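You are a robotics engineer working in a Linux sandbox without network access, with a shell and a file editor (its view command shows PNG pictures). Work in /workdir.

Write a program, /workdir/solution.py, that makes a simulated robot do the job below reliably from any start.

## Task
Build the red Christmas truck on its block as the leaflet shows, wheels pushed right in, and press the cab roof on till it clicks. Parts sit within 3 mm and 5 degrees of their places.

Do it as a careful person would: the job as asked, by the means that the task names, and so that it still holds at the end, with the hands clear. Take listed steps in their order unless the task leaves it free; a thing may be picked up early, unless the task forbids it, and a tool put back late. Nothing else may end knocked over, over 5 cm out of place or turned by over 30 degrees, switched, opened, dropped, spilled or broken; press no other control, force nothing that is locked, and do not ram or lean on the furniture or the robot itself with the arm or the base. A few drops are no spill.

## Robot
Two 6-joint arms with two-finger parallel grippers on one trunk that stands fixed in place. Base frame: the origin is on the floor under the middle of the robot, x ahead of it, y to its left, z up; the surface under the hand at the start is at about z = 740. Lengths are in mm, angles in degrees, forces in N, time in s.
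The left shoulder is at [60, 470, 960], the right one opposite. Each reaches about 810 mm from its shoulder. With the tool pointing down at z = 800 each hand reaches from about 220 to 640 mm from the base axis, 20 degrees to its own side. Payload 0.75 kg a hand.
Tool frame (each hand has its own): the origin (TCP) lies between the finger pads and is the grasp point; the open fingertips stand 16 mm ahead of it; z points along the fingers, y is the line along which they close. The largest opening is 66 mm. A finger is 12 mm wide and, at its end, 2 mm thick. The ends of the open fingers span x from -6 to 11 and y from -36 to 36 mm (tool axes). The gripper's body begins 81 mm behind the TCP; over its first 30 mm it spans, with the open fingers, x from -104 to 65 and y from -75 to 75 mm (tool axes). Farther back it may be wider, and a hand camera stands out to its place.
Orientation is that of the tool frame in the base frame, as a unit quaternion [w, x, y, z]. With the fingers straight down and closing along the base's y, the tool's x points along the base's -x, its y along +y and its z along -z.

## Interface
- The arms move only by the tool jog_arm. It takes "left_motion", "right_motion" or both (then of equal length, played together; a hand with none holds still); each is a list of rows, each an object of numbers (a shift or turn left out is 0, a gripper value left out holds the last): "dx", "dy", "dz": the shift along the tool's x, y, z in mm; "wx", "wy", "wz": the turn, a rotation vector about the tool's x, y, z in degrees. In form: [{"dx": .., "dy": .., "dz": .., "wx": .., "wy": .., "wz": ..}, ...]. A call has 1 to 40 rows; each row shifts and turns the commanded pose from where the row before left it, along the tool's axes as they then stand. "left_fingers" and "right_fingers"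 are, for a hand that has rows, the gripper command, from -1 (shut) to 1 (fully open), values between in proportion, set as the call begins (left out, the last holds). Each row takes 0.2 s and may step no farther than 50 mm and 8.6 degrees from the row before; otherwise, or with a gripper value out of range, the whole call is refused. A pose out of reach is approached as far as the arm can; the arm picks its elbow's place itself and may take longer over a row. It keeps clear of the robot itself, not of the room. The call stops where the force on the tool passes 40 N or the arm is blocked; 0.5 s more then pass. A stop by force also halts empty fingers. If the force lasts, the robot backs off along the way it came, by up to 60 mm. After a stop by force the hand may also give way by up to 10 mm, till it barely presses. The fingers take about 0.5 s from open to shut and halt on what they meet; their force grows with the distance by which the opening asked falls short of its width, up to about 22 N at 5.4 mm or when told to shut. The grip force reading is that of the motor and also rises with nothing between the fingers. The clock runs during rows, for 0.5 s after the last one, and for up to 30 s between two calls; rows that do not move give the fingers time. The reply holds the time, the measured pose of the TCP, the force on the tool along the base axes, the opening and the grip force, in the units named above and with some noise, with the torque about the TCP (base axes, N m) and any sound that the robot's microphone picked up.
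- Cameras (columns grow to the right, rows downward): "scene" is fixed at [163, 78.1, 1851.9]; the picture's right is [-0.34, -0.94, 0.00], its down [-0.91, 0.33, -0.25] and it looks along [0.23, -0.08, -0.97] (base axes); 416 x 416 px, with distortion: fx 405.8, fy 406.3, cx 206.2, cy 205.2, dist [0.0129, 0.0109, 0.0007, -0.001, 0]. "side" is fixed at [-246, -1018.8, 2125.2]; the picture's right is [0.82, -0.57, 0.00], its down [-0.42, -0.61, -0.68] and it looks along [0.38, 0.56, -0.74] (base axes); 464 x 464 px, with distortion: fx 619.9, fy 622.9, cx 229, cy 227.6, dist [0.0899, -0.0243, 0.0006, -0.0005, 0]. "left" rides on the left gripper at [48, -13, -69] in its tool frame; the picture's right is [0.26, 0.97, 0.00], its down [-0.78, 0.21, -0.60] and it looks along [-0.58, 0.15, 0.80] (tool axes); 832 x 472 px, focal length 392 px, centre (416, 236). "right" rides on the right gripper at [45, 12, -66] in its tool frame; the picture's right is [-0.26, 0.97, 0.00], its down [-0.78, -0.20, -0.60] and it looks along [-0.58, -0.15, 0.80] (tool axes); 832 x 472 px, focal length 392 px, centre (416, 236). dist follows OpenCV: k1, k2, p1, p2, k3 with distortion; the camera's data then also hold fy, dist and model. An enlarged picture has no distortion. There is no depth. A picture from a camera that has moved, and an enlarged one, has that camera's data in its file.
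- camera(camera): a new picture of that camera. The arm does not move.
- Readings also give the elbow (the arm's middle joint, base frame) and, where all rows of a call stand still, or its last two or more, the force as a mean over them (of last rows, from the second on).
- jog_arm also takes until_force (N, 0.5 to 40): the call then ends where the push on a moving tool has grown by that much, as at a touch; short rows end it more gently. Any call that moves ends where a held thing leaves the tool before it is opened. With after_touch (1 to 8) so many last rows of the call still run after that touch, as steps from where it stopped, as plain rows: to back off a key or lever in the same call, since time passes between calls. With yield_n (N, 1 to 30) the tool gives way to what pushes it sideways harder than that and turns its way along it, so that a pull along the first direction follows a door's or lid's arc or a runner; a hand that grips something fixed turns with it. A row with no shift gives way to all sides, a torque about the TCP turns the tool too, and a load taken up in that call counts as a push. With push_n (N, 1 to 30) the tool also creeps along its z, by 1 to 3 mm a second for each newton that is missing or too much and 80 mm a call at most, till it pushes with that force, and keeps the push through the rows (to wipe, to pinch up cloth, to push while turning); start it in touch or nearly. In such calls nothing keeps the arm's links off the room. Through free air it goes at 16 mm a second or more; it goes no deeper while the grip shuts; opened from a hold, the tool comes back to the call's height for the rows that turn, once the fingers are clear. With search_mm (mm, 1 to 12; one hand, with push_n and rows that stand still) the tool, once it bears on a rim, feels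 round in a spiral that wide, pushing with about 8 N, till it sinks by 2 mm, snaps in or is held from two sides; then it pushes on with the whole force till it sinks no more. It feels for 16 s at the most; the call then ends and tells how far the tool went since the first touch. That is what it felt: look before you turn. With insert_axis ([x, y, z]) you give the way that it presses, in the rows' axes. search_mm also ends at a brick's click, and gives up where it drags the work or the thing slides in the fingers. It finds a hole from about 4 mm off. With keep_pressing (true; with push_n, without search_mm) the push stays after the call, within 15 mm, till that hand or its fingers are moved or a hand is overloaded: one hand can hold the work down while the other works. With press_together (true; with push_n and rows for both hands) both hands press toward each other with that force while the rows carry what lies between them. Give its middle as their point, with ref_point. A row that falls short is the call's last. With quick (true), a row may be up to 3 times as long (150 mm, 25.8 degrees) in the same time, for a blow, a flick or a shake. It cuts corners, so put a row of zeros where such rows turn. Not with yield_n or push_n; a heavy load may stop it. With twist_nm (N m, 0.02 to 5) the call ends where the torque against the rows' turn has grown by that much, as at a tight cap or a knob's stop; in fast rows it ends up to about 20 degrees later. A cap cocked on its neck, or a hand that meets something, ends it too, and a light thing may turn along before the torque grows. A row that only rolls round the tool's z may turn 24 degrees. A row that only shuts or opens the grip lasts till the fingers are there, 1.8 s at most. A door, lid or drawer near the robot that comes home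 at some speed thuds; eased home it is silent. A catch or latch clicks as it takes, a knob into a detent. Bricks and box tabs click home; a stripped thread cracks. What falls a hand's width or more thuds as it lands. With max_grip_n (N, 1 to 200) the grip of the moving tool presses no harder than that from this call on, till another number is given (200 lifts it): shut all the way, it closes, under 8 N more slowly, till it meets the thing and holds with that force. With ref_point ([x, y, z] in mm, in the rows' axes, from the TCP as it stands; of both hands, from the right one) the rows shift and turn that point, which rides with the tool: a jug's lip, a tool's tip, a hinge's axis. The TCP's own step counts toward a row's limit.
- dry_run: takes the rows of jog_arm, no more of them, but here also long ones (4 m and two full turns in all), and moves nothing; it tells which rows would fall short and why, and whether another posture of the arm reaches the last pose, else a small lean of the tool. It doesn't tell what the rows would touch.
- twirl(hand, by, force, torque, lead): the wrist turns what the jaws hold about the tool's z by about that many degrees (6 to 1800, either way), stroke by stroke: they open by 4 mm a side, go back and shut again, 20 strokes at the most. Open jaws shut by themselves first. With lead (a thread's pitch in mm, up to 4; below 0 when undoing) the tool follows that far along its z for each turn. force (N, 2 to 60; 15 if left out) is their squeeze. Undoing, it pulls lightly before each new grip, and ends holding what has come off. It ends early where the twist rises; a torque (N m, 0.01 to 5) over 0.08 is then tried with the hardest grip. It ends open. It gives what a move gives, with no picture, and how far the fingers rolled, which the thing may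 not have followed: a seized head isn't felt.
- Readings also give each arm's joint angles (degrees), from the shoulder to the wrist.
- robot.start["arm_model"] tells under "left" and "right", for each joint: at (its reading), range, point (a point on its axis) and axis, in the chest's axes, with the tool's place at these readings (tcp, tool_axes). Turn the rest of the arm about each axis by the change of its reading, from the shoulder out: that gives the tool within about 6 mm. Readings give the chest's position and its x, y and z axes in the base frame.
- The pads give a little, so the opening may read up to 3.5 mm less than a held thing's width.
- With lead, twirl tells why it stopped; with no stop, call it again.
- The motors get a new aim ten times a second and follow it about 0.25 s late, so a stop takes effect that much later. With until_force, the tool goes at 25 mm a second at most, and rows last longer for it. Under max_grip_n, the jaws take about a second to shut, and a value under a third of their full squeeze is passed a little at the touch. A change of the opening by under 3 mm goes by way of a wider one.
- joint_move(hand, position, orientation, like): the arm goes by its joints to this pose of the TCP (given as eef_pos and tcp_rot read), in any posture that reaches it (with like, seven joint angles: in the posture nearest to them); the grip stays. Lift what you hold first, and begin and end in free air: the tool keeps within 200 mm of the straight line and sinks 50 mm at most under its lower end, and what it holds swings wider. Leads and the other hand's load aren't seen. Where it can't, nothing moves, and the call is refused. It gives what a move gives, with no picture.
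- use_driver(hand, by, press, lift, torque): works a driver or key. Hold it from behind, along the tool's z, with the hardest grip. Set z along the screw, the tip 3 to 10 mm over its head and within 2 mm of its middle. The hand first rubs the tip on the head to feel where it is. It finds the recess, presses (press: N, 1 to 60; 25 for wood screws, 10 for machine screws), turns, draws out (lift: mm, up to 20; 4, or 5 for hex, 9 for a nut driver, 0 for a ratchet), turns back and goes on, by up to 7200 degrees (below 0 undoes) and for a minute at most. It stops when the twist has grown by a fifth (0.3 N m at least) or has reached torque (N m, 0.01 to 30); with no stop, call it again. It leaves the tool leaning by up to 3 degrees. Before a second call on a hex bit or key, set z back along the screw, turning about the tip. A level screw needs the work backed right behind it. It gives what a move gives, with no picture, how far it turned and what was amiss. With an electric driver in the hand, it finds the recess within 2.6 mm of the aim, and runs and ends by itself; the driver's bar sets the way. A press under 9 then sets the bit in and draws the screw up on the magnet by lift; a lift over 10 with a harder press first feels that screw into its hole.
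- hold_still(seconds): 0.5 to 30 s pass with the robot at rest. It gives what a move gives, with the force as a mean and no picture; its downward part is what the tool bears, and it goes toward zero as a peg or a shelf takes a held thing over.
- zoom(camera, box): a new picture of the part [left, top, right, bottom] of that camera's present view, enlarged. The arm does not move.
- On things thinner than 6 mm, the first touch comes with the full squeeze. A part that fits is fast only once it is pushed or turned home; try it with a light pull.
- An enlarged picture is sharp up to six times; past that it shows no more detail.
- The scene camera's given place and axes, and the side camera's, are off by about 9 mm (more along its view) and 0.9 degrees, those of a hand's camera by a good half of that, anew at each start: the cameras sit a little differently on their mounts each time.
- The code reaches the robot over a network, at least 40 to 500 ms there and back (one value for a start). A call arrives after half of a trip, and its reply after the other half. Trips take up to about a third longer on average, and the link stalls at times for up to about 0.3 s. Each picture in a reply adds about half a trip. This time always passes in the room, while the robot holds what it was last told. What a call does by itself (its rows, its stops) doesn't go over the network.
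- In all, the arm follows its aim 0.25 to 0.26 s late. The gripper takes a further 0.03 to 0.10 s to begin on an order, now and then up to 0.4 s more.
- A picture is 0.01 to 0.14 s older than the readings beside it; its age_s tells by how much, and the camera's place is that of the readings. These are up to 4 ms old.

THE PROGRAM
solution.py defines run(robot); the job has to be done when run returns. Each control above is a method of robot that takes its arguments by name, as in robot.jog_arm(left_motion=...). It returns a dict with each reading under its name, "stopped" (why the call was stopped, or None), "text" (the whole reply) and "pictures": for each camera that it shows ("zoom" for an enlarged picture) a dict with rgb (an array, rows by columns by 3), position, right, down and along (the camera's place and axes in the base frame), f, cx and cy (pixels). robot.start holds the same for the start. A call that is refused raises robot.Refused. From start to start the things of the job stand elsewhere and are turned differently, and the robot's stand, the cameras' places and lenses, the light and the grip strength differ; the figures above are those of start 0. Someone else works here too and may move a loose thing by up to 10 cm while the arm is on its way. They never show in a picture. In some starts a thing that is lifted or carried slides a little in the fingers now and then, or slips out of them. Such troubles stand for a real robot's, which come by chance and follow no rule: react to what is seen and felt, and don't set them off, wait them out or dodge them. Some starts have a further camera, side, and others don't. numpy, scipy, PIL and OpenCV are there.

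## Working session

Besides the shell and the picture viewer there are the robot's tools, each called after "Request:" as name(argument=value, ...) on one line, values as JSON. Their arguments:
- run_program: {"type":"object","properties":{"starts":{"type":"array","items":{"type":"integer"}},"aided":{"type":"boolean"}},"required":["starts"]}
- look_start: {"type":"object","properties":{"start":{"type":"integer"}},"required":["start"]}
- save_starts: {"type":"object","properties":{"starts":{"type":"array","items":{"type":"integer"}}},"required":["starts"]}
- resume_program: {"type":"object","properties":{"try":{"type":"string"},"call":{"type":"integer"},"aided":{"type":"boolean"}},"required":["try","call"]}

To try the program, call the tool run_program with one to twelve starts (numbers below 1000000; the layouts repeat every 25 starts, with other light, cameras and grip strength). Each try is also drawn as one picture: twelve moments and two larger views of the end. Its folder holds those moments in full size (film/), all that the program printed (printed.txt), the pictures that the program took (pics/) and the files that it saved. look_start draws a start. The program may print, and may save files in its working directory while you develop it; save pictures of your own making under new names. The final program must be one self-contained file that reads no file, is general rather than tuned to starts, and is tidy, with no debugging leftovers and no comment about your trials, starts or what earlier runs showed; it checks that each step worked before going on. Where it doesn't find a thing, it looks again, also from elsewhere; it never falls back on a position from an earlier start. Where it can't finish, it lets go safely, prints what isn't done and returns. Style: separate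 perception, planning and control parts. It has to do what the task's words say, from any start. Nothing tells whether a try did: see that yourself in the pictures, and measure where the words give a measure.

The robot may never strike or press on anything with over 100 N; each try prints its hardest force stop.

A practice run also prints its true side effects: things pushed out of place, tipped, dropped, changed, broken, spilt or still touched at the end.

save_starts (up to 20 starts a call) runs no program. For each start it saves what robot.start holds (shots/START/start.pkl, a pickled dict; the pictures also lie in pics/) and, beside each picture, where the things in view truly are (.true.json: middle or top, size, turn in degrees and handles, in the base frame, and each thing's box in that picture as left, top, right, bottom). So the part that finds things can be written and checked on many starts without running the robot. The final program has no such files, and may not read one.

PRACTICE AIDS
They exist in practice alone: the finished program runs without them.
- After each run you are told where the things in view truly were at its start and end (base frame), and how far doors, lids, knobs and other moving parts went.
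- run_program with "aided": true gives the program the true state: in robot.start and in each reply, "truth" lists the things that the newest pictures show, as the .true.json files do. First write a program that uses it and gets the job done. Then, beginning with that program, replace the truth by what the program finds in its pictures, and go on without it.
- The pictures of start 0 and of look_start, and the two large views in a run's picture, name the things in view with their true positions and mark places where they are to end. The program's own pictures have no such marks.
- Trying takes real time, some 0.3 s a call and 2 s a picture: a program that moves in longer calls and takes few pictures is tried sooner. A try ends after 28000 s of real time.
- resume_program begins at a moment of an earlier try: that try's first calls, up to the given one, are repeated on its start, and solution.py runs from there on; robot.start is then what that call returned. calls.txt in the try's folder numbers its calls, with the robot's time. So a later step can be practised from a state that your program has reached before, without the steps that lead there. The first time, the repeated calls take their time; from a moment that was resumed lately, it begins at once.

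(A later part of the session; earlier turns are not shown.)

```bash
cd /workdir && cat src/30_vision.py && sed -n 1,196p src/20_solids.py
```

```text
# ======================================================================================
# Perception: fitting the shapes to pictures
# ======================================================================================

OPPONENT = np.array([(0.25, 0.35, 0.15), (1.6, -1.6, 0), (0, 1.5, -1.5)], np.float32)


def tone(rgb):
    """Log brightness and two log colour ratios; their differences ignore exposure and cast."""
    return np.log(rgb + np.float32(12)) @ OPPONENT.T


def shaded(material, normal):
    return COLOURS[material] * np.interp(normal[:, 2], (-1, 0, 0.7, 1), (0.4, 0.62, 0.93, 1))[:, None]


def sample(image, pixels, mode=cv2.INTER_LINEAR):
    """The image's values at a 2-d array of pixels."""
    return cv2.remap(image, np.asarray(pixels, np.float32), None, mode,
                     borderMode=cv2.BORDER_REPLICATE)


def camera_pose(picture):
    axes = np.stack([picture["right"], picture["down"], picture["along"]], 1)
    return pose(picture["position"], squared_up(axes))


class View:
    """A picture without distortion, and the frame of the camera that took it."""

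    def __init__(self, picture, camera):
        self.camera = camera
        self.rgb = picture["rgb"]
        self.focal = np.array([picture["f"], picture.get("fy", picture["f"])])
        self.centre = np.array([picture["cx"], picture["cy"]]) - 0.5
        self.size = np.array(self.rgb.shape[1::-1])

    def project(self, points):
        seen = apply(inv(self.camera.pose), points)
        depth = np.maximum(seen[..., 2], 1e-3)
        return self.centre + self.focal * seen[..., :2] / depth[..., None], depth

    def rays(self, pixels):
        flat = (pixels - self.centre) / self.focal
        return unit(np.c_[flat, np.ones(len(flat))]) @ self.camera.pose[:3, :3].T

    def inside(self, pixels, margin=3):
        return np.all((pixels > margin) & (pixels < self.size - 1 - margin), -1)

    def tones(self, blur, shrink=1):
        image = self.rgb
        if shrink > 1:
            image = cv2.resize(image, None, fx=1 / shrink, fy=1 / shrink,
                               interpolation=cv2.INTER_AREA)
        return tone(cv2.GaussianBlur(image.astype(np.float32), (0, 0), blur / shrink))


class Outline:
    """The edge points of one body that a view should show, and the contrast due at each."""

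    def __init__(self, view, body, scenery, most, spacing=3.0):
        self.view, self.body = view, body
        where, eye = body.pose, view.camera.pose[:3, 3]
        rows = body.shape.edges
        sight = unit(apply(inv(where), eye) - rows[:, :3])
        f1, f2 = np.sum(sight * rows[:, 6:9], 1), np.sum(sight * rows[:, 9:12], 1)
        rows = rows[(f1 * f2 < 0) | ((rows[:, 12] > 0) & (np.minimum(f1, f2) > 0.08))]
        pixels, depth = view.project(apply(where, rows[:, :3]))
        rows = rows[view.inside(pixels) & (depth > 15)]
        self.points, self.tangents = rows[:, :3], rows[:, 3:6]
        if not len(rows):
            return
        self.update()
        run = np.cumsum(np.minimum(rows[:, 13] * self.stretch, 3 * spacing))
        self.keep(np.diff(run // max(spacing, run[-1] / most), prepend=0) > 0)
        count = len(self.points)
        side = 2.0 * self.normals
        depth, material, normal, owner = (
            value.reshape((3, count) + value.shape[1:]) for value in cast(scenery, eye, view.rays(
                np.vstack([self.pixels, self.pixels - side, self.pixels + side]))))
        distance = norm(apply(where, self.points) - eye, axis=1)
        self.sides = [tone(shaded(material[k], normal[k])) for k in (1, 2)]
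        self.contrast = self.sides[1] - self.sides[0]
        self.materials = material[1:].T
        alike = ((material[1] == material[2]) & (np.sum(normal[1] * normal[2], 1) > 0.8)
                 & (np.abs(depth[1] - depth[2]) < 6))
        shown = (depth[0] > distance - 1.5) & ~alike
        if body.shape.solids[0].material != ROBOT:
            shown &= np.all(material != ROBOT, 0)
        self.contrast, self.materials = self.contrast[shown], self.materials[shown]
        self.sides = [side[shown] for side in self.sides]
        self.keep(shown)

    def __len__(self):
        return len(self.points)

    def keep(self, which):
        self.points, self.tangents = self.points[which], self.tangents[which]
        self.update()

    def update(self):
        where = self.body.pose
        self.pixels, self.depth = self.view.project(apply(where, self.points))
        along = self.view.project(apply(where, self.points + 0.1 * self.tangents))[0] - self.pixels
        self.stretch = 10 * norm(along, axis=1)
        self.normals = unit(along[:, ::-1] * (1, -1))

    def jacobian(self, frames):
        """How each pixel moves with a twist of each frame: points x 2 x 6 frames."""
        camera = self.view.camera.pose
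        points = apply(self.body.pose, self.points)
        flat = (self.pixels - self.view.centre) / self.view.focal
        by_world = (camera[:3, :2].T - flat[:, :, None] * camera[:3, 2]) * (
            self.view.focal / self.depth[:, None])[:, :, None]
        out = np.zeros((len(points), 2, 6 * len(frames)))
        for k, frame in enumerate(frames):
            sign = int(self.body.rides_on(frame)) - int(self.view.camera.rides_on(frame))
            if sign:
                where = frame.pose
                by_shift = sign * by_world @ where[:3, :3]
                out[:, :, 6 * k:6 * k + 3] = by_shift
                out[:, :, 6 * k + 3:6 * k + 6] = RAD * np.cross(
                    apply(inv(where), points)[:, None], by_shift)
        return out

    def find_edges(self, reach):
        """Looks across the outline for the likeliest few edges at each point."""
        steps = np.arange(-reach - 3, reach + 4)
        along = self.normals[:, ::-1] * (1, -1)
        line = self.pixels[:, None] + steps[:, None] * self.normals[:, None]
        rgb = np.mean([sample(self.view.rgb, line + k * along[:, None]) for k in (-1.5, -0.5, 0.5, 1.5)],
                      0, dtype=np.float32)
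        tones = tone(rgb)
        slope = norm(rgb[:, 2:] - rgb[:, :-2], axis=-1)
        before, here, after = slope[:, 1:-3], slope[:, 2:-2], slope[:, 3:-1]
        step = tones[:, 5:-1] - tones[:, 1:-5]
        sharp = norm(tones[:, 4:-2] - tones[:, 2:-4], axis=-1)
        wide = norm(tones[:, 6:] - tones[:, :-6], axis=-1)
        size, due = norm(step, axis=-1), norm(self.contrast, axis=1)[:, None]
        agreement = np.sum(step * self.contrast[:, None], -1) / (size * due + 1e-6)
        trust = np.minimum(6 * due ** 2, 3) * np.all(self.materials != UNKNOWN, 1)[:, None]
        merit = (sharp ** 2 / (sharp ** 2 + (0.05 + 0.22 * due) ** 2) * np.exp(trust * (agreement - 1))
                 * np.clip(3.5 * sharp / (wide + 0.01) - 1, 0.1, 1)
                 * ((here >= before) & (here > after) & (here > 5)))
        offset = steps[3:-3] + 0.5 * (after - before) / np.maximum(2 * here - before - after, 1e-3)
        best = np.argsort(-merit, 1)[:, :3]
        self.merit = np.take_along_axis(merit, best, 1)
        offset = np.clip(np.take_along_axis(offset, best, 1), -99, 99)
        self.found = self.pixels[:, None] + offset[:, :, None] * self.normals[:, None]

    def residuals(self, width):
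        """Distance to the edge found at each point, and how much it is to be believed."""
        offset = np.sum((self.found - self.pixels[:, None]) * self.normals[:, None], -1)
        weight = self.merit * np.exp(-0.5 * (offset / width) ** 2)
        total = weight.sum(1)
        return (weight * offset).sum(1) / (total + 1e-9), total / (total + 0.15)


class Fit:
    """Moves some frames until the outlines of the bodies lie on the edges in the views.

    `free` maps each frame to its uncertainty: six deviations along its own axes, or a covariance.
    """

    def __init__(self, views, bodies, scenery, free):
        self.views, self.bodies, self.scenery = views, bodies, scenery
        self.frames = list(free)
        self.origins = [frame.local.copy() for frame in self.frames]
        self.prior = np.zeros((6 * len(free),) * 2)
        for k, spread in enumerate(free.values()):
            spread = np.asarray(spread, float)
            self.prior[6 * k:6 * k + 6, 6 * k:6 * k + 6] = (
                np.diag(spread ** 2) if spread.ndim == 1 else spread)
        self.covariance = self.prior
        self.outlines = []

    def trace(self, most):
        outlines = [Outline(view, body, self.scenery, most)
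                    for view in self.views for body in self.bodies]
        self.outlines = [outline for outline in outlines if len(outline)]
        return bool(self.outlines)

    def move(self, step):
        for frame, twist in zip(self.frames, step.reshape(-1, 6)):
            frame.local = twisted(frame.local, twist)
        for outline in self.outlines:
            outline.update()

    def moved(self):
        return np.concatenate([twist_between(origin, frame.local)
                               for origin, frame in zip(self.origins, self.frames)])

    def undo(self):
        for origin, frame in zip(self.origins, self.frames):
            frame.local = origin.copy()

    def search(self, tries=1200):
        """Coarse stage: draws poses from the uncertainty and closes in on the best."""
        if not self.trace(300):
            return self
        random = np.random.default_rng(0)
        root = np.linalg.cholesky(self.prior)
        moves = [(outline.jacobian(self.frames) @ root).astype(np.float32) for outline in self.outlines]
        spread = np.sqrt(np.median(np.concatenate([np.sum(m ** 2, (1, 2)) for m in moves])) / 2)
        width = np.clip(spread / 2.5, 2, 10)
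        guesses = random.normal(size=(tries, len(root)))
        guesses[0] = 0
        metric = sum(np.einsum("nik,nil->kl", m, m) for m in moves) / sum(len(m) for m in moves)
        while True:
            shrink = 2 if width > 2.5 else 1
            tones = {view: view.tones(0.6 * width, shrink) for view in {o.view for o in self.outlines}}
            jitter = np.linalg.cholesky(np.linalg.inv(metric / (0.6 * width) ** 2 + 6 * np.eye(len(root))))
            for _ in range(3):
                score = -0.6 * np.sum(guesses ** 2, 1)
                for outline, move in zip(self.outlines, moves):
                    pixels = outline.pixels.astype(np.float32) + (
                        guesses.astype(np.float32) @ move.reshape(-1, len(root)).T).reshape(len(guesses), -1, 2)
                    pixels = (pixels + 0.5) / shrink - 0.5
                    side = (outline.normals * width * 0.8 / shrink).astype(np.float32)
                    step = sample(tones[outline.view], pixels + side) - sample(tones[outline.view], pixels - side)
                    due = (0.7 * outline.contrast).astype(np.float32)
                    score += np.sum(2 * np.einsum("gnc,nc->gn", step, due) / (
                        np.einsum("gnc,gnc->gn", step, step) + np.sum(due ** 2, 1) + 0.03), 1)
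                best = guesses[np.argsort(-score)[:12]]
                guesses = np.vstack([best, best[:4].mean(0), np.repeat(best, np.arange(26, 2, -2), 0)
                                     + random.normal(size=(180, len(root))) @ jitter.T])
            if width <= 2:
                break
            width = max(2, width / 1.8)
        self.move(root @ best[0])
        return self

    def refine(self, reaches=(6, 3), most=700):
        """Fine stage: weighted least squares on the distances to the edges nearby."""
        stiffness = np.linalg.inv(self.prior)
        for reach in reaches:
            if not self.trace(most):
                break
            rows = []
            for outline in self.outlines:
                outline.find_edges(reach)
                rows.append(np.einsum("ni,nik->nk", outline.normals, outline.jacobian(self.frames)))
            rows = np.vstack(rows)
            for width in np.geomspace(0.6 * reach, 0.9, 6):
                error, weight = np.hstack([o.residuals(width) for o in self.outlines])
                weight = weight / (2.0 + width ** 2)
                self.covariance = np.linalg.inv(stiffness + (rows.T * weight) @ rows)
                self.move(self.covariance @ (rows.T @ (weight * error) - stiffness @ self.moved()))
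        return self

    def support(self, *bodies):
        """The share of these bodies' outline that lies on edges, and the number of its points."""
        weights = [o.residuals(1.0)[1] for o in self.outlines if o.body in (bodies or self.bodies)]
        if not weights:
            return 0.0, 0
        weights = np.concatenate(weights)
        return float(weights.mean()), len(weights)


# ======================================================================================
# Shapes
# ======================================================================================

(UNKNOWN, ROBOT, TABLE, BOARD, WOOD, SLATE, TYRE, HOLE, RED, GREEN, BARK, WHITE, GLASS,
 SHADE) = range(14)
COLOURS = np.array([(125, 125, 125), (35, 35, 37), (135, 146, 156), (160, 122, 84),
                    (208, 172, 120), (74, 73, 77), (58, 58, 60), (22, 18, 17), (176, 52, 52),
                    (50, 98, 62), (92, 56, 36), (205, 203, 203), (160, 180, 190),
                    (85, 50, 22)], np.float32)
EDGE_STEP = 2.0


class Solid:
    """A convex piece: the hull of some corners. A mark is a thin one, painted on a face."""

    def __init__(self, corners, material, face=None):
        hull = ConvexHull(corners)
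        self.corners = hull.points[hull.vertices]
        self.material = material
        self.is_mark = face is not None
        _, first = np.unique(np.round(hull.equations, 4) + 0.0, axis=0, return_index=True)
        self.planes = hull.equations[first]
        self.triangles = hull.points[hull.simplices]
        self.triangle_normals = hull.equations[:, :3]
        self.edges = []
        for i, k in zip(*np.nonzero(hull.neighbors > np.arange(len(hull.neighbors))[:, None])):
            n1, n2 = hull.equations[[i, hull.neighbors[i, k]], :3]
            if n1 @ n2 > 0.99999 or (self.is_mark and max(n1 @ face, n2 @ face) < 0.999):
                continue
            a, b = hull.points[np.delete(hull.simplices[i], k)]
            self.edges.append((a, b, face, face, True) if self.is_mark
                              else (a, b, n1, n2, n1 @ n2 < 0.6))

    def distance(self, points):
        """Signed distance; beside an edge it comes out too small."""
        return (points @ self.planes[:, :3].T + self.planes[:, 3]).max(-1)


def box(centre, size, material, face=None, bevel=0.0):
    signs = np.array(list(itertools.product((-1, 1), repeat=3)))
    half = np.array(size) / 2
    cuts = bevel * (1 - np.eye(3)) if bevel else [0]
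    return Solid(np.vstack([centre + signs * (half - cut) for cut in cuts]), material, face)


def lathe(foot, axis, profile, material, face=None, sides=20):
    """A turned piece; the profile lists (height, radius) along the axis."""
    a = np.arange(sides) * 2 * np.pi / sides
    u = np.roll(np.abs(axis), 1)
    ring = np.outer(np.cos(a), u) + np.outer(np.sin(a), np.cross(axis, u))
    return Solid(np.vstack([foot + axis * h + ring * r for h, r in profile]), material, face)


def spot(centre, face, radius, material=HOLE, height=0.05):
    return lathe(centre, face, [(-0.05, radius), (height, radius)], material, face)


def patch(centre, face, size, material=HOLE):
    return box(centre, np.array(size) + 0.1 * np.abs(face), material, face)


class Shape:
    """A union of solids, with points sampled along its edges and over its surface."""

    def __init__(self, solids):
        self.solids = solids
        self.bulk = [solid for solid in solids if not solid.is_mark]
        self.lows = np.array([solid.corners.min(0) for solid in solids])
        self.highs = np.array([solid.corners.max(0) for solid in solids])
        self.low, self.high = self.lows.min(0), self.highs.max(0)
        self.middle = (self.low + self.high) / 2
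        self.radius = norm(self.high - self.low) / 2
        self.corners = np.vstack([solid.corners for solid in self.bulk])
        self._edges = None
        self._skins = {}

    def distance(self, points, but=None):
        out = np.full(len(points), np.inf)
        for solid in self.bulk:
            if solid is not but:
                out = np.minimum(out, solid.distance(points))
        return out

    @property
    def edges(self):
        """Rows of point, tangent, the normals of the two faces, sharpness and length."""
        if self._edges is None:
            self._edges = np.vstack([self._open_edges(solid) for solid in self.solids])
        return self._edges

    def keep_edges(self, which):
        self._edges = self.edges[which]

    def _open_edges(self, solid):
        rows = []
        for a, b, n1, n2, sharp in solid.edges:
            length = norm(b - a)
            count = max(1, round(length / EDGE_STEP + 0.13))
            points = a + np.outer((np.arange(count) + 0.5) / count, b - a)
            rest = np.concatenate([(b - a) / length, n1, n2, (sharp, length / count)])
            rows.append(np.hstack([points, np.tile(rest, (count, 1))]))
        rows = np.vstack(rows)
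        if solid.is_mark:
            return rows
        point, n1, n2 = rows[:, :3], rows[:, 6:9].copy(), rows[:, 9:12].copy()
        keep = self.distance(point, solid) > -0.1
        for own, other, columns in ((n1, n2, slice(6, 9)), (n2, n1, slice(9, 12))):
            inward = unit(own * np.sum(own * other, 1, keepdims=True) - other)
            buried = self.distance(point + 0.1 * own + 0.3 * inward, solid) < 0
            crease = self.distance(point + 0.3 * own + 0.6 * other, solid) < 0
            keep &= ~buried | crease
            rows[buried, columns] = other[buried]
        return rows[keep]

    def skin(self, step):
        """Points about a step apart on the surface, with their normals and materials."""
        if step not in self._skins:
            random, rows = np.random.default_rng(0), []
            for solid in self.bulk:
                a, b, c = solid.triangles.transpose(1, 0, 2)
                area = norm(np.cross(b - a, c - a), axis=1) / 2
                pick = random.choice(len(area), int(5 * area.sum() / step ** 2) + 1,
                                     p=area / area.sum())
                points = np.einsum("nk,nkd->nd", random.dirichlet(np.ones(3), len(pick)),
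                                   solid.triangles[pick])
                normals = solid.triangle_normals[pick]
                bare = self.distance(points + 0.2 * normals, solid) > 0
                rows.append(np.c_[points, normals, np.full(len(pick), solid.material)][bare])
            rows = np.vstack(rows)
            cells = np.floor((rows[:, :3] + 0.71 * step * rows[:, 3:6]) / step).astype(int)
            rows = rows[np.unique(cells @ (1, 1000, 1000000), return_index=True)[1]]
            for solid in self.solids:
                if solid.is_mark:
                    rows[solid.distance(rows[:, :3]) < 0.01, 6] = solid.material
            self._skins[step] = rows[:, :3], rows[:, 3:6], rows[:, 6].astype(int)
        return self._skins[step]

    def cast(self, origin, rays):
        """For each ray from the origin: how far it runs, and the material and normal met."""
        depth = np.full(len(rays), np.inf)
        material, normal = np.zeros(len(rays), int), np.zeros((len(rays), 3))
        slope = 1 / np.where(np.abs(rays) < 1e-9, 1e-9, rays)
        near, far = 0, np.inf
        for k in range(3):
            a = np.outer(self.lows[:, k] - origin[k], slope[:, k])
            b = np.outer(self.highs[:, k] - origin[k], slope[:, k])
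            near, far = np.maximum(near, np.minimum(a, b)), np.minimum(far, np.maximum(a, b))
        for solid, entry, crossing in zip(self.solids, near, near <= far):
            which = np.flatnonzero(crossing & (entry < depth))
            if not len(which):
                continue
            rate = rays[which] @ solid.planes[:, :3].T
            rate[rate == 0] = 1e-12
            reach = -(solid.planes[:, :3] @ origin + solid.planes[:, 3]) / rate
            entering = np.where(rate < 0, reach, -np.inf)
            face = entering.argmax(1)
            enter = entering[np.arange(len(which)), face]
            leave = np.where(rate > 0, reach, np.inf).min(1)
            hit = (enter > 0) & (enter <= leave) & (enter < depth[which])
            which = which[hit]
            depth[which], material[which] = enter[hit], solid.material
            normal[which] = solid.planes[face[hit], :3]
        return depth, material, normal


class Body(Frame):
    def __init__(self, name, shape, local=None, parent=None):
        super().__init__(local, parent)
        self.name = name
        self.shape = shape

    @property
    def middle(self):
        return apply(self.pose, self.shape.middle)


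def cast(bodies, origin, rays):
    """Depth, material, normal and index of the body that each unit ray meets first."""
    depth = np.full(len(rays), 1e4)
    material, normal = np.zeros(len(rays), int), np.tile(Z, (len(rays), 1))
    owner = np.full(len(rays), -1)
    for index, body in enumerate(bodies):
        where = body.pose
        offset = apply(where, body.shape.middle) - origin
        outside = offset @ offset - body.shape.radius ** 2
        which = np.flatnonzero(rays @ offset > (np.sqrt(outside) if outside > 0 else -np.inf))
        if len(which):
            d, m, n = body.shape.cast(apply(inv(where), origin), rays[which] @ where[:3, :3])
            hit = d < depth[which]
            which = which[hit]
            depth[which], material[which], owner[which] = d[hit], m[hit], index
            normal[which] = n[hit] @ where[:3, :3].T
    return depth, material, normal, owner
```

```bash
cd /workdir && cat src/50_planning.py
```

```text
# ======================================================================================
# Planning
# ======================================================================================

NEVER = 1e3
PICK_PLAY, RELEASE_PLAY = 11.0, 6.0
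TALLEST_LOOSE = 112
STAND_OFF = 45
ATTITUDES = np.array([turn(heading * Z) @ turn((180 - tilt) * Y) @ turn(roll * Z)
                      for tilt in range(0, 61, 10) for heading in range(0, 360 if tilt else 1, 20)
                      for roll in range(0, 360, 30)])


def apply_all(poses, points):
    return points @ np.swapaxes(poses[..., :3, :3], -1, -2) + poses[..., None, :3, 3]


def cloud(shape, step):
    return np.vstack([shape.skin(step)[0], shape.edges[::max(1, round(step / EDGE_STEP)), :3],
                      shape.corners])


class Relief:
    """The height of what stands on the bench, in cells of 1 mm, grown by several margins."""

    CORNER, CELLS = np.array([-330, -620]), (900, 1300)
    MARGINS = np.array([0, 1, 2, 3, 5, 8, 12, 18])
    FINE = 8

    def __init__(self, bodies):
        self.height = np.full(self.CELLS, -9, np.float32)
        for body in bodies:
            for solid in body.shape.bulk:
                if solid.material != TABLE:
                    self._paint(solid, body.pose)
        grown, self.layers = np.round(self.height * self.FINE).astype(np.int16), []
        for margin in range(self.MARGINS[-1] + 1):
            if margin in self.MARGINS:
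                self.layers.append(grown.ravel())
            kernel = cv2.getStructuringElement((cv2.MORPH_CROSS, cv2.MORPH_RECT)[margin % 2], (3, 3))
            grown = np.maximum(grown + self.FINE, cv2.dilate(grown, kernel) + self.FINE * (margin % 2))

    def _paint(self, solid, where):
        corners = apply(where, solid.corners)
        flat = corners[:, :2] - self.CORNER
        low = np.clip(np.floor(flat.min(0)).astype(int), 0, self.CELLS)
        high = np.clip(np.ceil(flat.max(0)).astype(int) + 1, 0, self.CELLS)
        x, y = np.ogrid[low[0]:high[0], low[1]:high[1]]
        x, y = x + self.CORNER[0], y + self.CORNER[1]
        top = np.full(high - low, corners[:, 2].max())
        for a, b, c, d in solid.planes @ inv(where):
            if c > 0.05:
                top = np.minimum(top, -(a * x + b * y + d) / c)
        for a, b, d in ConvexHull(corners[:, :2]).equations:
            top[a * x + b * y + d > 0] = -99
        window = self.height[low[0]:high[0], low[1]:high[1]]
        np.maximum(window, top, out=window)

    def _cells(self, points):
        cell = np.clip(np.rint(points[..., :2] - self.CORNER), 0, np.subtract(self.CELLS, 1)).astype(int)
        return cell[..., 0] * self.CELLS[1] + cell[..., 1]

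    def under(self, points):
        return self.height.ravel()[self._cells(points)]

    def clearance(self, clouds):
        """For each cloud of points the widest margin that it keeps, or -1."""
        cells, z = self._cells(clouds), clouds[..., 2] * self.FINE
        near = np.nonzero(z < self.layers[-1][cells])
        rows, cells, z = near[0], cells[near], z[near]
        out = np.full(len(clouds), self.MARGINS[-1])
        for layer, less in zip(self.layers[::-1], [*self.MARGINS[-2::-1], -1]):
            near = z < layer[cells]
            rows, cells, z = rows[near], cells[near], z[near]
            out[rows] = less
        return out


class Planner:
    """Chooses grips and ways for one hand."""

    def __init__(self, hand):
        self.hand = hand
        self.finger = finger_shape(1)
        fine, coarse = cloud(self.finger, 3), cloud(self.finger, 7)
        self.tip_cloud = fine[fine[:, 2] > 0]
        self.finger_cloud = np.vstack([self.tip_cloud, coarse[coarse[:, 2] <= 0]])
        self.body_cloud = cloud(hand.gripper.shape, 12)
        self._holds = {}

    def fingers(self, points, openings):
        one = points + np.multiply.outer(openings, Y / 2)[..., None, :]
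        return np.concatenate([one, one * (1, -1, 1)], -2)

    def room(self, relief, tools, opening, load=None):
        """Clearance of the whole gripper, and of what it carries, at these tool poses."""
        points = [self.fingers(self.finger_cloud, opening), self.body_cloud]
        if load is not None:
            points.append(apply(load.local, cloud(load.shape, 6)))
        return relief.clearance(apply_all(np.asarray(tools), np.vstack(points)))

    def holds(self, kind, row):
        """Whether only the pads touch the part in this grip."""
        if (kind, row) not in self._holds:
            points = apply(inv(kind.grips[row, 0]), kind.shape.edges[:, :3])
            beside = np.c_[points[:, 0], np.abs(points[:, 1]) - kind.widths[row] / 2 - 1.5, points[:, 2]]
            self._holds[kind, row] = (self.finger.distance(beside).min() > 0
                                      and self.hand.gripper.shape.distance(points).min() > 3)
        return self._holds[kind, row]

    def posture_cost(self, tools):
        """How awkward these tool poses are for the arm and for its camera."""
        cost = np.full(tools.shape[:-2], NEVER)
        chosen = tools[..., 2, 2] < -0.25
        tools = tools[chosen]
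        joints, spare = self.hand.model.inverse(tools)
        gaze = angle(tools[:, :3, :3] @ self.hand.camera.local[:3, 2], -Z)
        cost[chosen] = (np.interp(spare, (0.5, 3, 8, 20), (20, 10, 3, 0), left=NEVER)
                        + np.interp(joints[:, 2], (20, 35), (5, 0))
                        + (angle(tools[:, :3, 2], -Z) / 40) ** 2 + (np.maximum(gaze - 40, 0) / 25) ** 2
                        + 6 * np.abs(tools[:, 2, 1]) + np.maximum(np.abs(joints[:, 3]) - 100, 0) / 10)
        return cost

    def room_cost(self, relief, tools, widths, play):
        """How tight it is for the gripper at these tool poses, and just above them."""
        fingers = np.concatenate([self.fingers(self.tip_cloud, widths), self.fingers(
            self.finger_cloud, np.minimum(widths + play, WIDEST))], -2)
        body = apply_all(tools, self.body_cloud)
        elbow, wrist = self.hand.model.elbow_and_wrist(self.hand.model.inverse(tools)[0])
        forearm = wrist[:, None] + np.linspace(0, 0.6, 12)[:, None] * (elbow - wrist)[:, None] - 55 * Z
        off_board = (np.abs(body[..., 1]) > 345) & (body[..., 2] < 40)
        return (np.interp(relief.clearance(apply_all(tools, fingers)), (0, 1, 2, 3, 5), (25, 8, 3, 1, 0), left=NEVER)
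                + np.interp(relief.clearance(np.concatenate([body, forearm], 1)), (1, 2, 3, 5, 8, 12),
                            (25, 14, 9, 4, 1.5, 0), left=NEVER)
                + 10 * off_board.any(1))

    def way_out(self, relief, tool, opening, part):
        """The direction in which the open hand best backs off from a part, or comes to it."""
        steps = np.array([3, 6, 10, 16, 24, 34, STAND_OFF])
        fingers = self.fingers(self.finger_cloud[self.finger_cloud[:, 2] > -30], opening)
        best, best_score = Z, -np.inf
        for rise, aside in itertools.product((0, 0.3, 0.6, 1), (0, -12, 12, -25, 25)):
            way = unit(rise * Z - (1 - rise) * tool[:3, :3] @ rot(aside * X)[:, 2])
            tools = np.array([pose(way * step) @ tool for step in steps])
            to_part = part.shape.distance(apply_all(inv(part.pose) @ tools, fingers).reshape(-1, 3))
            score = (np.min(self.room(relief, tools, opening) - steps / 12, initial=3)
                     + np.min(to_part, initial=4) - rise - abs(aside) / 30
                     - NEVER * (self.hand.model.inverse(tools[-1], ease=True)[1] < 0))
            if score > best_score:
                best, best_score = way, score
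        return best

    def way_in(self, relief, tool):
        """The nearest offset from this pose at which the hand and its load have room all round."""
        offsets = np.array([(x, y, z) for z in range(10, 130, 10) for x in (0, -7, 7) for y in (0, -7, 7)])
        tools = np.array([pose(offset) @ tool for offset in offsets])
        room = self.room(relief, tools, self.hand.opening, self.hand.held)
        return offsets[np.argmin(norm(offsets, axis=1) + 30 * np.maximum(5 - room, 0))]

    def best_of(self, relief, tools, opening, costs=0.0, play=0.0):
        """The index of the easiest of these tool poses, or None."""
        costs = costs + self.posture_cost(tools)
        chosen = np.argsort(costs)[:150]
        chosen = chosen[costs[chosen] < NEVER]
        if not len(chosen):
            return None
        costs = costs[chosen] + self.room_cost(relief, tools[chosen], np.full(len(chosen), opening), play)
        return chosen[costs.argmin()] if costs.min() < NEVER else None

    def best_goal(self, relief, goals):
        """The easiest of these poses for the part as it is held, or None."""
        part = self.hand.held
        if not goals:
            return None
        places, costs = (np.array(column) for column in zip(*goals))
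        twins = part.kind.twins
        tools = (places[:, None] @ np.linalg.inv(part.local @ twins)).reshape(-1, 4, 4)
        best = self.best_of(relief, tools, self.hand.opening, np.repeat(costs, len(twins)), RELEASE_PLAY - 2)
        if best is None:
            return None
        part.relabel(twins[best % len(twins)])
        return places[best // len(twins)]

    def pointing(self, relief, point, target, axis, wish, opening):
        """An easy pose that has a point of the tool at the target and an axis of it about as wished."""
        tools = pose(target) @ ATTITUDES @ pose(-point)
        best = self.best_of(relief, tools, opening, (angle(tools[:, :3, :3] @ axis, wish) / 12) ** 2
                            + np.abs(self.hand.model.inverse(tools)[0][:, 5] - self.hand.joints[5]) / 90)
        return None if best is None else tools[best]

    def _ladder(self, joints):
        """Postures each a rung higher: straight up, or from the shoulder where that is out of reach."""
        model, rungs = self.hand.model, [joints]
        while model.forward(rungs[-1])[2, 3] < 420 and len(rungs) < 30:
            higher, spare = model.inverse(pose(20 * Z) @ model.forward(rungs[-1]), ease=True)
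            rungs.append(higher if spare > 0 else rungs[-1] - (0, 2, 0, 0, 0, 0))
        return np.array(rungs), model.forward(np.array(rungs))[:, 2, 3]

    def route(self, relief, goal, opening):
        """Postures that lead up, across and down to the goal, clear of everything."""
        hand = self.hand
        (up, up_heights), (down, down_heights) = self._ladder(hand.joints), self._ladder(goal)
        ends = hand.model.forward(np.array([hand.joints, goal]))
        distance, turning = gap(*ends)
        far = distance > 70 or turning > 30
        enough = 18 if far else min(8, self.room(relief, ends, opening, hand.held).min())
        lowest = np.vstack([self.body_cloud, [16 * Z]] + (
            [apply(hand.held.local, hand.held.shape.corners)] if hand.held else []))
        for height in range(0, 420, 20):
            a, b = up[:np.searchsorted(up_heights, height) + 1], down[:np.searchsorted(down_heights, height) + 1]
            count = int(np.abs((b[-1] - a[-1]) * (1, 1, 1, 0.4, 0.4, 0.25)).max() / 1.5) + 2
            tools = hand.model.forward(np.linspace(a[-1], b[-1], count))
            if far and apply_all(tools, lowest)[..., 2].min() < TALLEST_LOOSE:
                continue
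            if self.room(relief, tools, opening, hand.held).min() >= max(enough, 1):
                break
        return np.vstack([a, b[::-1]])


class Stance:
    """What each grip costs one hand while a part is at one pose. Tightness is worked out on demand."""

    def __init__(self, planner, relief, kind, where, cost, play, grips, lead_in=None):
        self.planner, self.relief, self.kind, self.where = planner, relief, kind, where
        self.play, self.grips, self.lead_in = play, grips, lead_in
        self.by_twin = (planner.posture_cost(where @ grips) + cost).astype(np.float32)
        self.costs = self.by_twin.min(1)
        self.checked = self.costs >= NEVER

    def check(self, rows):
        rows = rows[~self.checked[rows]]
        row, twin = np.nonzero(self.by_twin[rows] < NEVER)
        row = rows[row]
        for k in range(0, len(row), 100):
            r, t = row[k:k + 100], twin[k:k + 100]
            tools = self.where @ self.grips[r, t]
            cost = self.planner.room_cost(self.relief, tools, self.kind.widths[r], self.play)
            if self.lead_in is not None:
                cost = np.maximum(cost, self.planner.room_cost(
                    self.relief, pose(self.lead_in) @ tools, self.kind.widths[r], self.play))
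            self.by_twin[r, t] += cost
        self.costs[rows] = self.by_twin[rows].min(1) + [
            0 if self.planner.holds(self.kind, r) else NEVER for r in rows]
        self.checked[rows] = True

    def grip(self, row):
        return self.grips[row, self.by_twin[row].argmin()]


class Carry:
    """One pick and place: which hand, the grip on the part as it lies, and as it is put down."""

    def __init__(self, pick, place, row, cost):
        self.hand = pick.planner.hand
        self.pick_grip, self.place_grip = pick.grip(row), place.grip(row)
        self.width, self.goal, self.cost = pick.kind.widths[row], place.where, cost


def cheapest_carries(picks, rests, places, legs):
    """The cheapest chain of so many carries. Each argument has a row of stances per pose, one per hand."""
    layers = [picks] + [rests] * (legs - 1) + [places]
    grip_costs = picks[0][0].kind.costs
    for _ in range(400):
        tables = [np.array([[stance.costs for stance in row] for row in layer]) for layer in layers]
        arriving = [tables[-1]]
        for table in tables[-2:0:-1]:
            onward = (table + arriving[0].min(0) + grip_costs).min((1, 2))
            arriving.insert(0, table + onward[:, None, None])
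        carries, here, settled = [], 0, True
        for leg in range(legs):
            total = tables[leg][here] + arriving[leg].min(0) + grip_costs
            if total.min() >= NEVER:
                return None
            side, row = np.unravel_index(total.argmin(), total.shape)
            there = arriving[leg][:, side, row].argmin()
            pair = layers[leg][here][side], layers[leg + 1][there][side]
            carries.append(Carry(*pair, row, total.min()))
            if not (pair[0].checked[row] and pair[1].checked[row]):
                settled = False
                both = pair[0].costs + pair[1].costs + grip_costs + NEVER * (pair[0].checked & pair[1].checked)
                rows = np.argsort(both)[:80 // pair[0].grips.shape[1] + 1]
                for stance in pair:
                    stance.check(rows[both[rows] < NEVER])
            here = there
        if settled:
            return carries
    return None


def rest_poses(kind, relief):
    """Poses in which the part may be put down on free spots of the board, with their costs."""
    free = cv2.distanceTransform((np.abs(relief.height) < 0.5).astype(np.uint8), cv2.DIST_L2, 5)
    spots = []
    for _ in range(10):
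        cell = np.unravel_index(free.argmax(), free.shape)
        spots.append(np.r_[cell + relief.CORNER, 0])
        cv2.circle(free, (int(cell[1]), int(cell[0])), 55, 0, -1)
    points, out = cloud(kind.shape, 5), []
    for up, cost in kind.rests:
        sweep = 360 // len(kind.twins) if abs(up @ kind.axis) > 0.9 else 360
        for spot, yaw in itertools.product(spots, range(0, sweep, 30)):
            where = pose(spot, rot(yaw * Z) @ swing(up, Z)) @ pose(-kind.shape.middle)
            where[2, 3] -= apply(where, points)[:, 2].min()
            footprint = apply(where, points) * (1, 1, 0) + 5.5 * Z
            if relief.under(footprint).min() > -1 and relief.clearance(footprint[None])[0] >= 5:
                out.append((where, cost))
    return out


def entries(seat):
    """Poses in which a part may be let go in its seat, with their costs.

    Where the fingers have no room or the arm no reach, a part need only be a little way in, and
    a thin one may lean. It slides the rest of the way, or is pressed home.
    """
    shape = seat.kind.shape
    out = [(pose(-seat.way * short) @ seat.pose, 0.7 * short)
           for short in np.linspace(0, min(7, seat.depth - 5), 4)]
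    if seat.kind in (BED_SIDE, RAIL, TAILGATE):
        along = Y if seat.kind is TAILGATE else X
        pivot = pose((shape.low[2] + 2.5) * Z)
        for lean, pitch in itertools.product((-8, -4, 0, 4, 8), (-2, 0, 2)):
            tipped = pivot @ turn(lean * along + pitch * np.cross(Z, along)) @ inv(pivot)
            out.append((out[3][0] @ tipped, 5 + abs(lean) + 3 * abs(pitch)))
    return out


def plan_carries(planners, relief, part, goals, lead_in=None):
    """The cost of bringing a part to one of the goals, and the carries that it takes.

    If one grip won't do, the part is put down on the board in between.
    """
    kind = part.kind

    def stances(poses, *more):
        return [[Stance(planner, relief, kind, where, cost, *more) for planner in planners]
                for where, cost in poses]

    take_costs = kind.take_costs
    for failed in part.failed_grips:
        apart = twist_between(failed, kind.takes.reshape(-1, 4, 4)).reshape(*kind.takes.shape[:2], 6)
        take_costs = take_costs + 6 * np.exp(-np.sum((apart / 20) ** 2, -1))
    picks = stances([(part.pose, take_costs)], PICK_PLAY, kind.takes)
    places = stances(goals, RELEASE_PLAY, kind.grips, lead_in)
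    plans, rests = [(NEVER, [])], None
    for legs in (1, 2, 3) if places else ():
        if any(cost < 14 * legs for cost, _ in plans):
            break
        if legs == 2:
            rests = stances(rest_poses(kind, relief), PICK_PLAY, kind.grips)
        carries = cheapest_carries(picks, rests, places, legs) if legs == 1 or rests else None
        if carries:
            plans.append((carries[0].cost + 8 * (legs - 1), carries))
    return min(plans, key=lambda plan: plan[0])


def plan_to_seat(planners, things, part, seat):
    relief = Relief([body for body in things if body is not part])
    lead_in = None
    if seat.kind is WHEEL:
        lead_in = -seat.way * (seat.depth + 6)
        tyre = cloud(WHEEL.shape, 5)
        tyre = apply(seat.pose, tyre[tyre[:, 1] < 0])
        if relief.clearance(np.array([tyre + share * lead_in for share in (0.3, 0.65, 1)])).min() < 2:
            return NEVER, []
    return plan_carries(planners, relief, part, entries(seat), lead_in)


def next_carry(planners, world, seat):
    """The part to move next for this seat, its carry, and whether that ends in the seat.

    A loose part that is in the way is first put aside. Returns None if nothing helps.
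    """
    spot = seat.pose[:3, 3]
    options = []
    for part in sorted((part for part in world.loose if part.kind is seat.kind),
                       key=lambda part: norm(part.middle - spot * (1, 4, 1))):
        cost, carries = plan_to_seat(planners, world.things, part, seat)
        options.append((cost + 12 * len(options), part, carries, len(carries) == 1))
        if cost < 16:
            break
    if not options:
        return None
    cost, wanted = min(options, key=lambda option: option[0])[:2]
    for other in world.loose if cost > 30 else ():
        if other is wanted or min(norm(other.middle - spot), norm(other.middle - wanted.middle)) > 150:
            continue
        things = [body for body in world.things if body is not other]
        then = plan_to_seat(planners, things, wanted, seat)[0]
        if then < min(cost - 12, NEVER):
            relief = Relief(things)
            away = [(where, extra) for where, extra in rest_poses(other.kind, relief)
                    if min(norm(where[:3, 3] - spot), norm(where[:3, 3] - wanted.middle)) > 120
                    and abs(where[1, 3]) > 115 and where[2, 2] > 0.9]
            first, carries = plan_carries(planners, relief, other, away)
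            options.append((first + 8 + then, other, carries, False))
    cost, part, carries, is_last = min(options, key=lambda option: option[0])
    return (part, carries[0], is_last) if cost < NEVER else None
```

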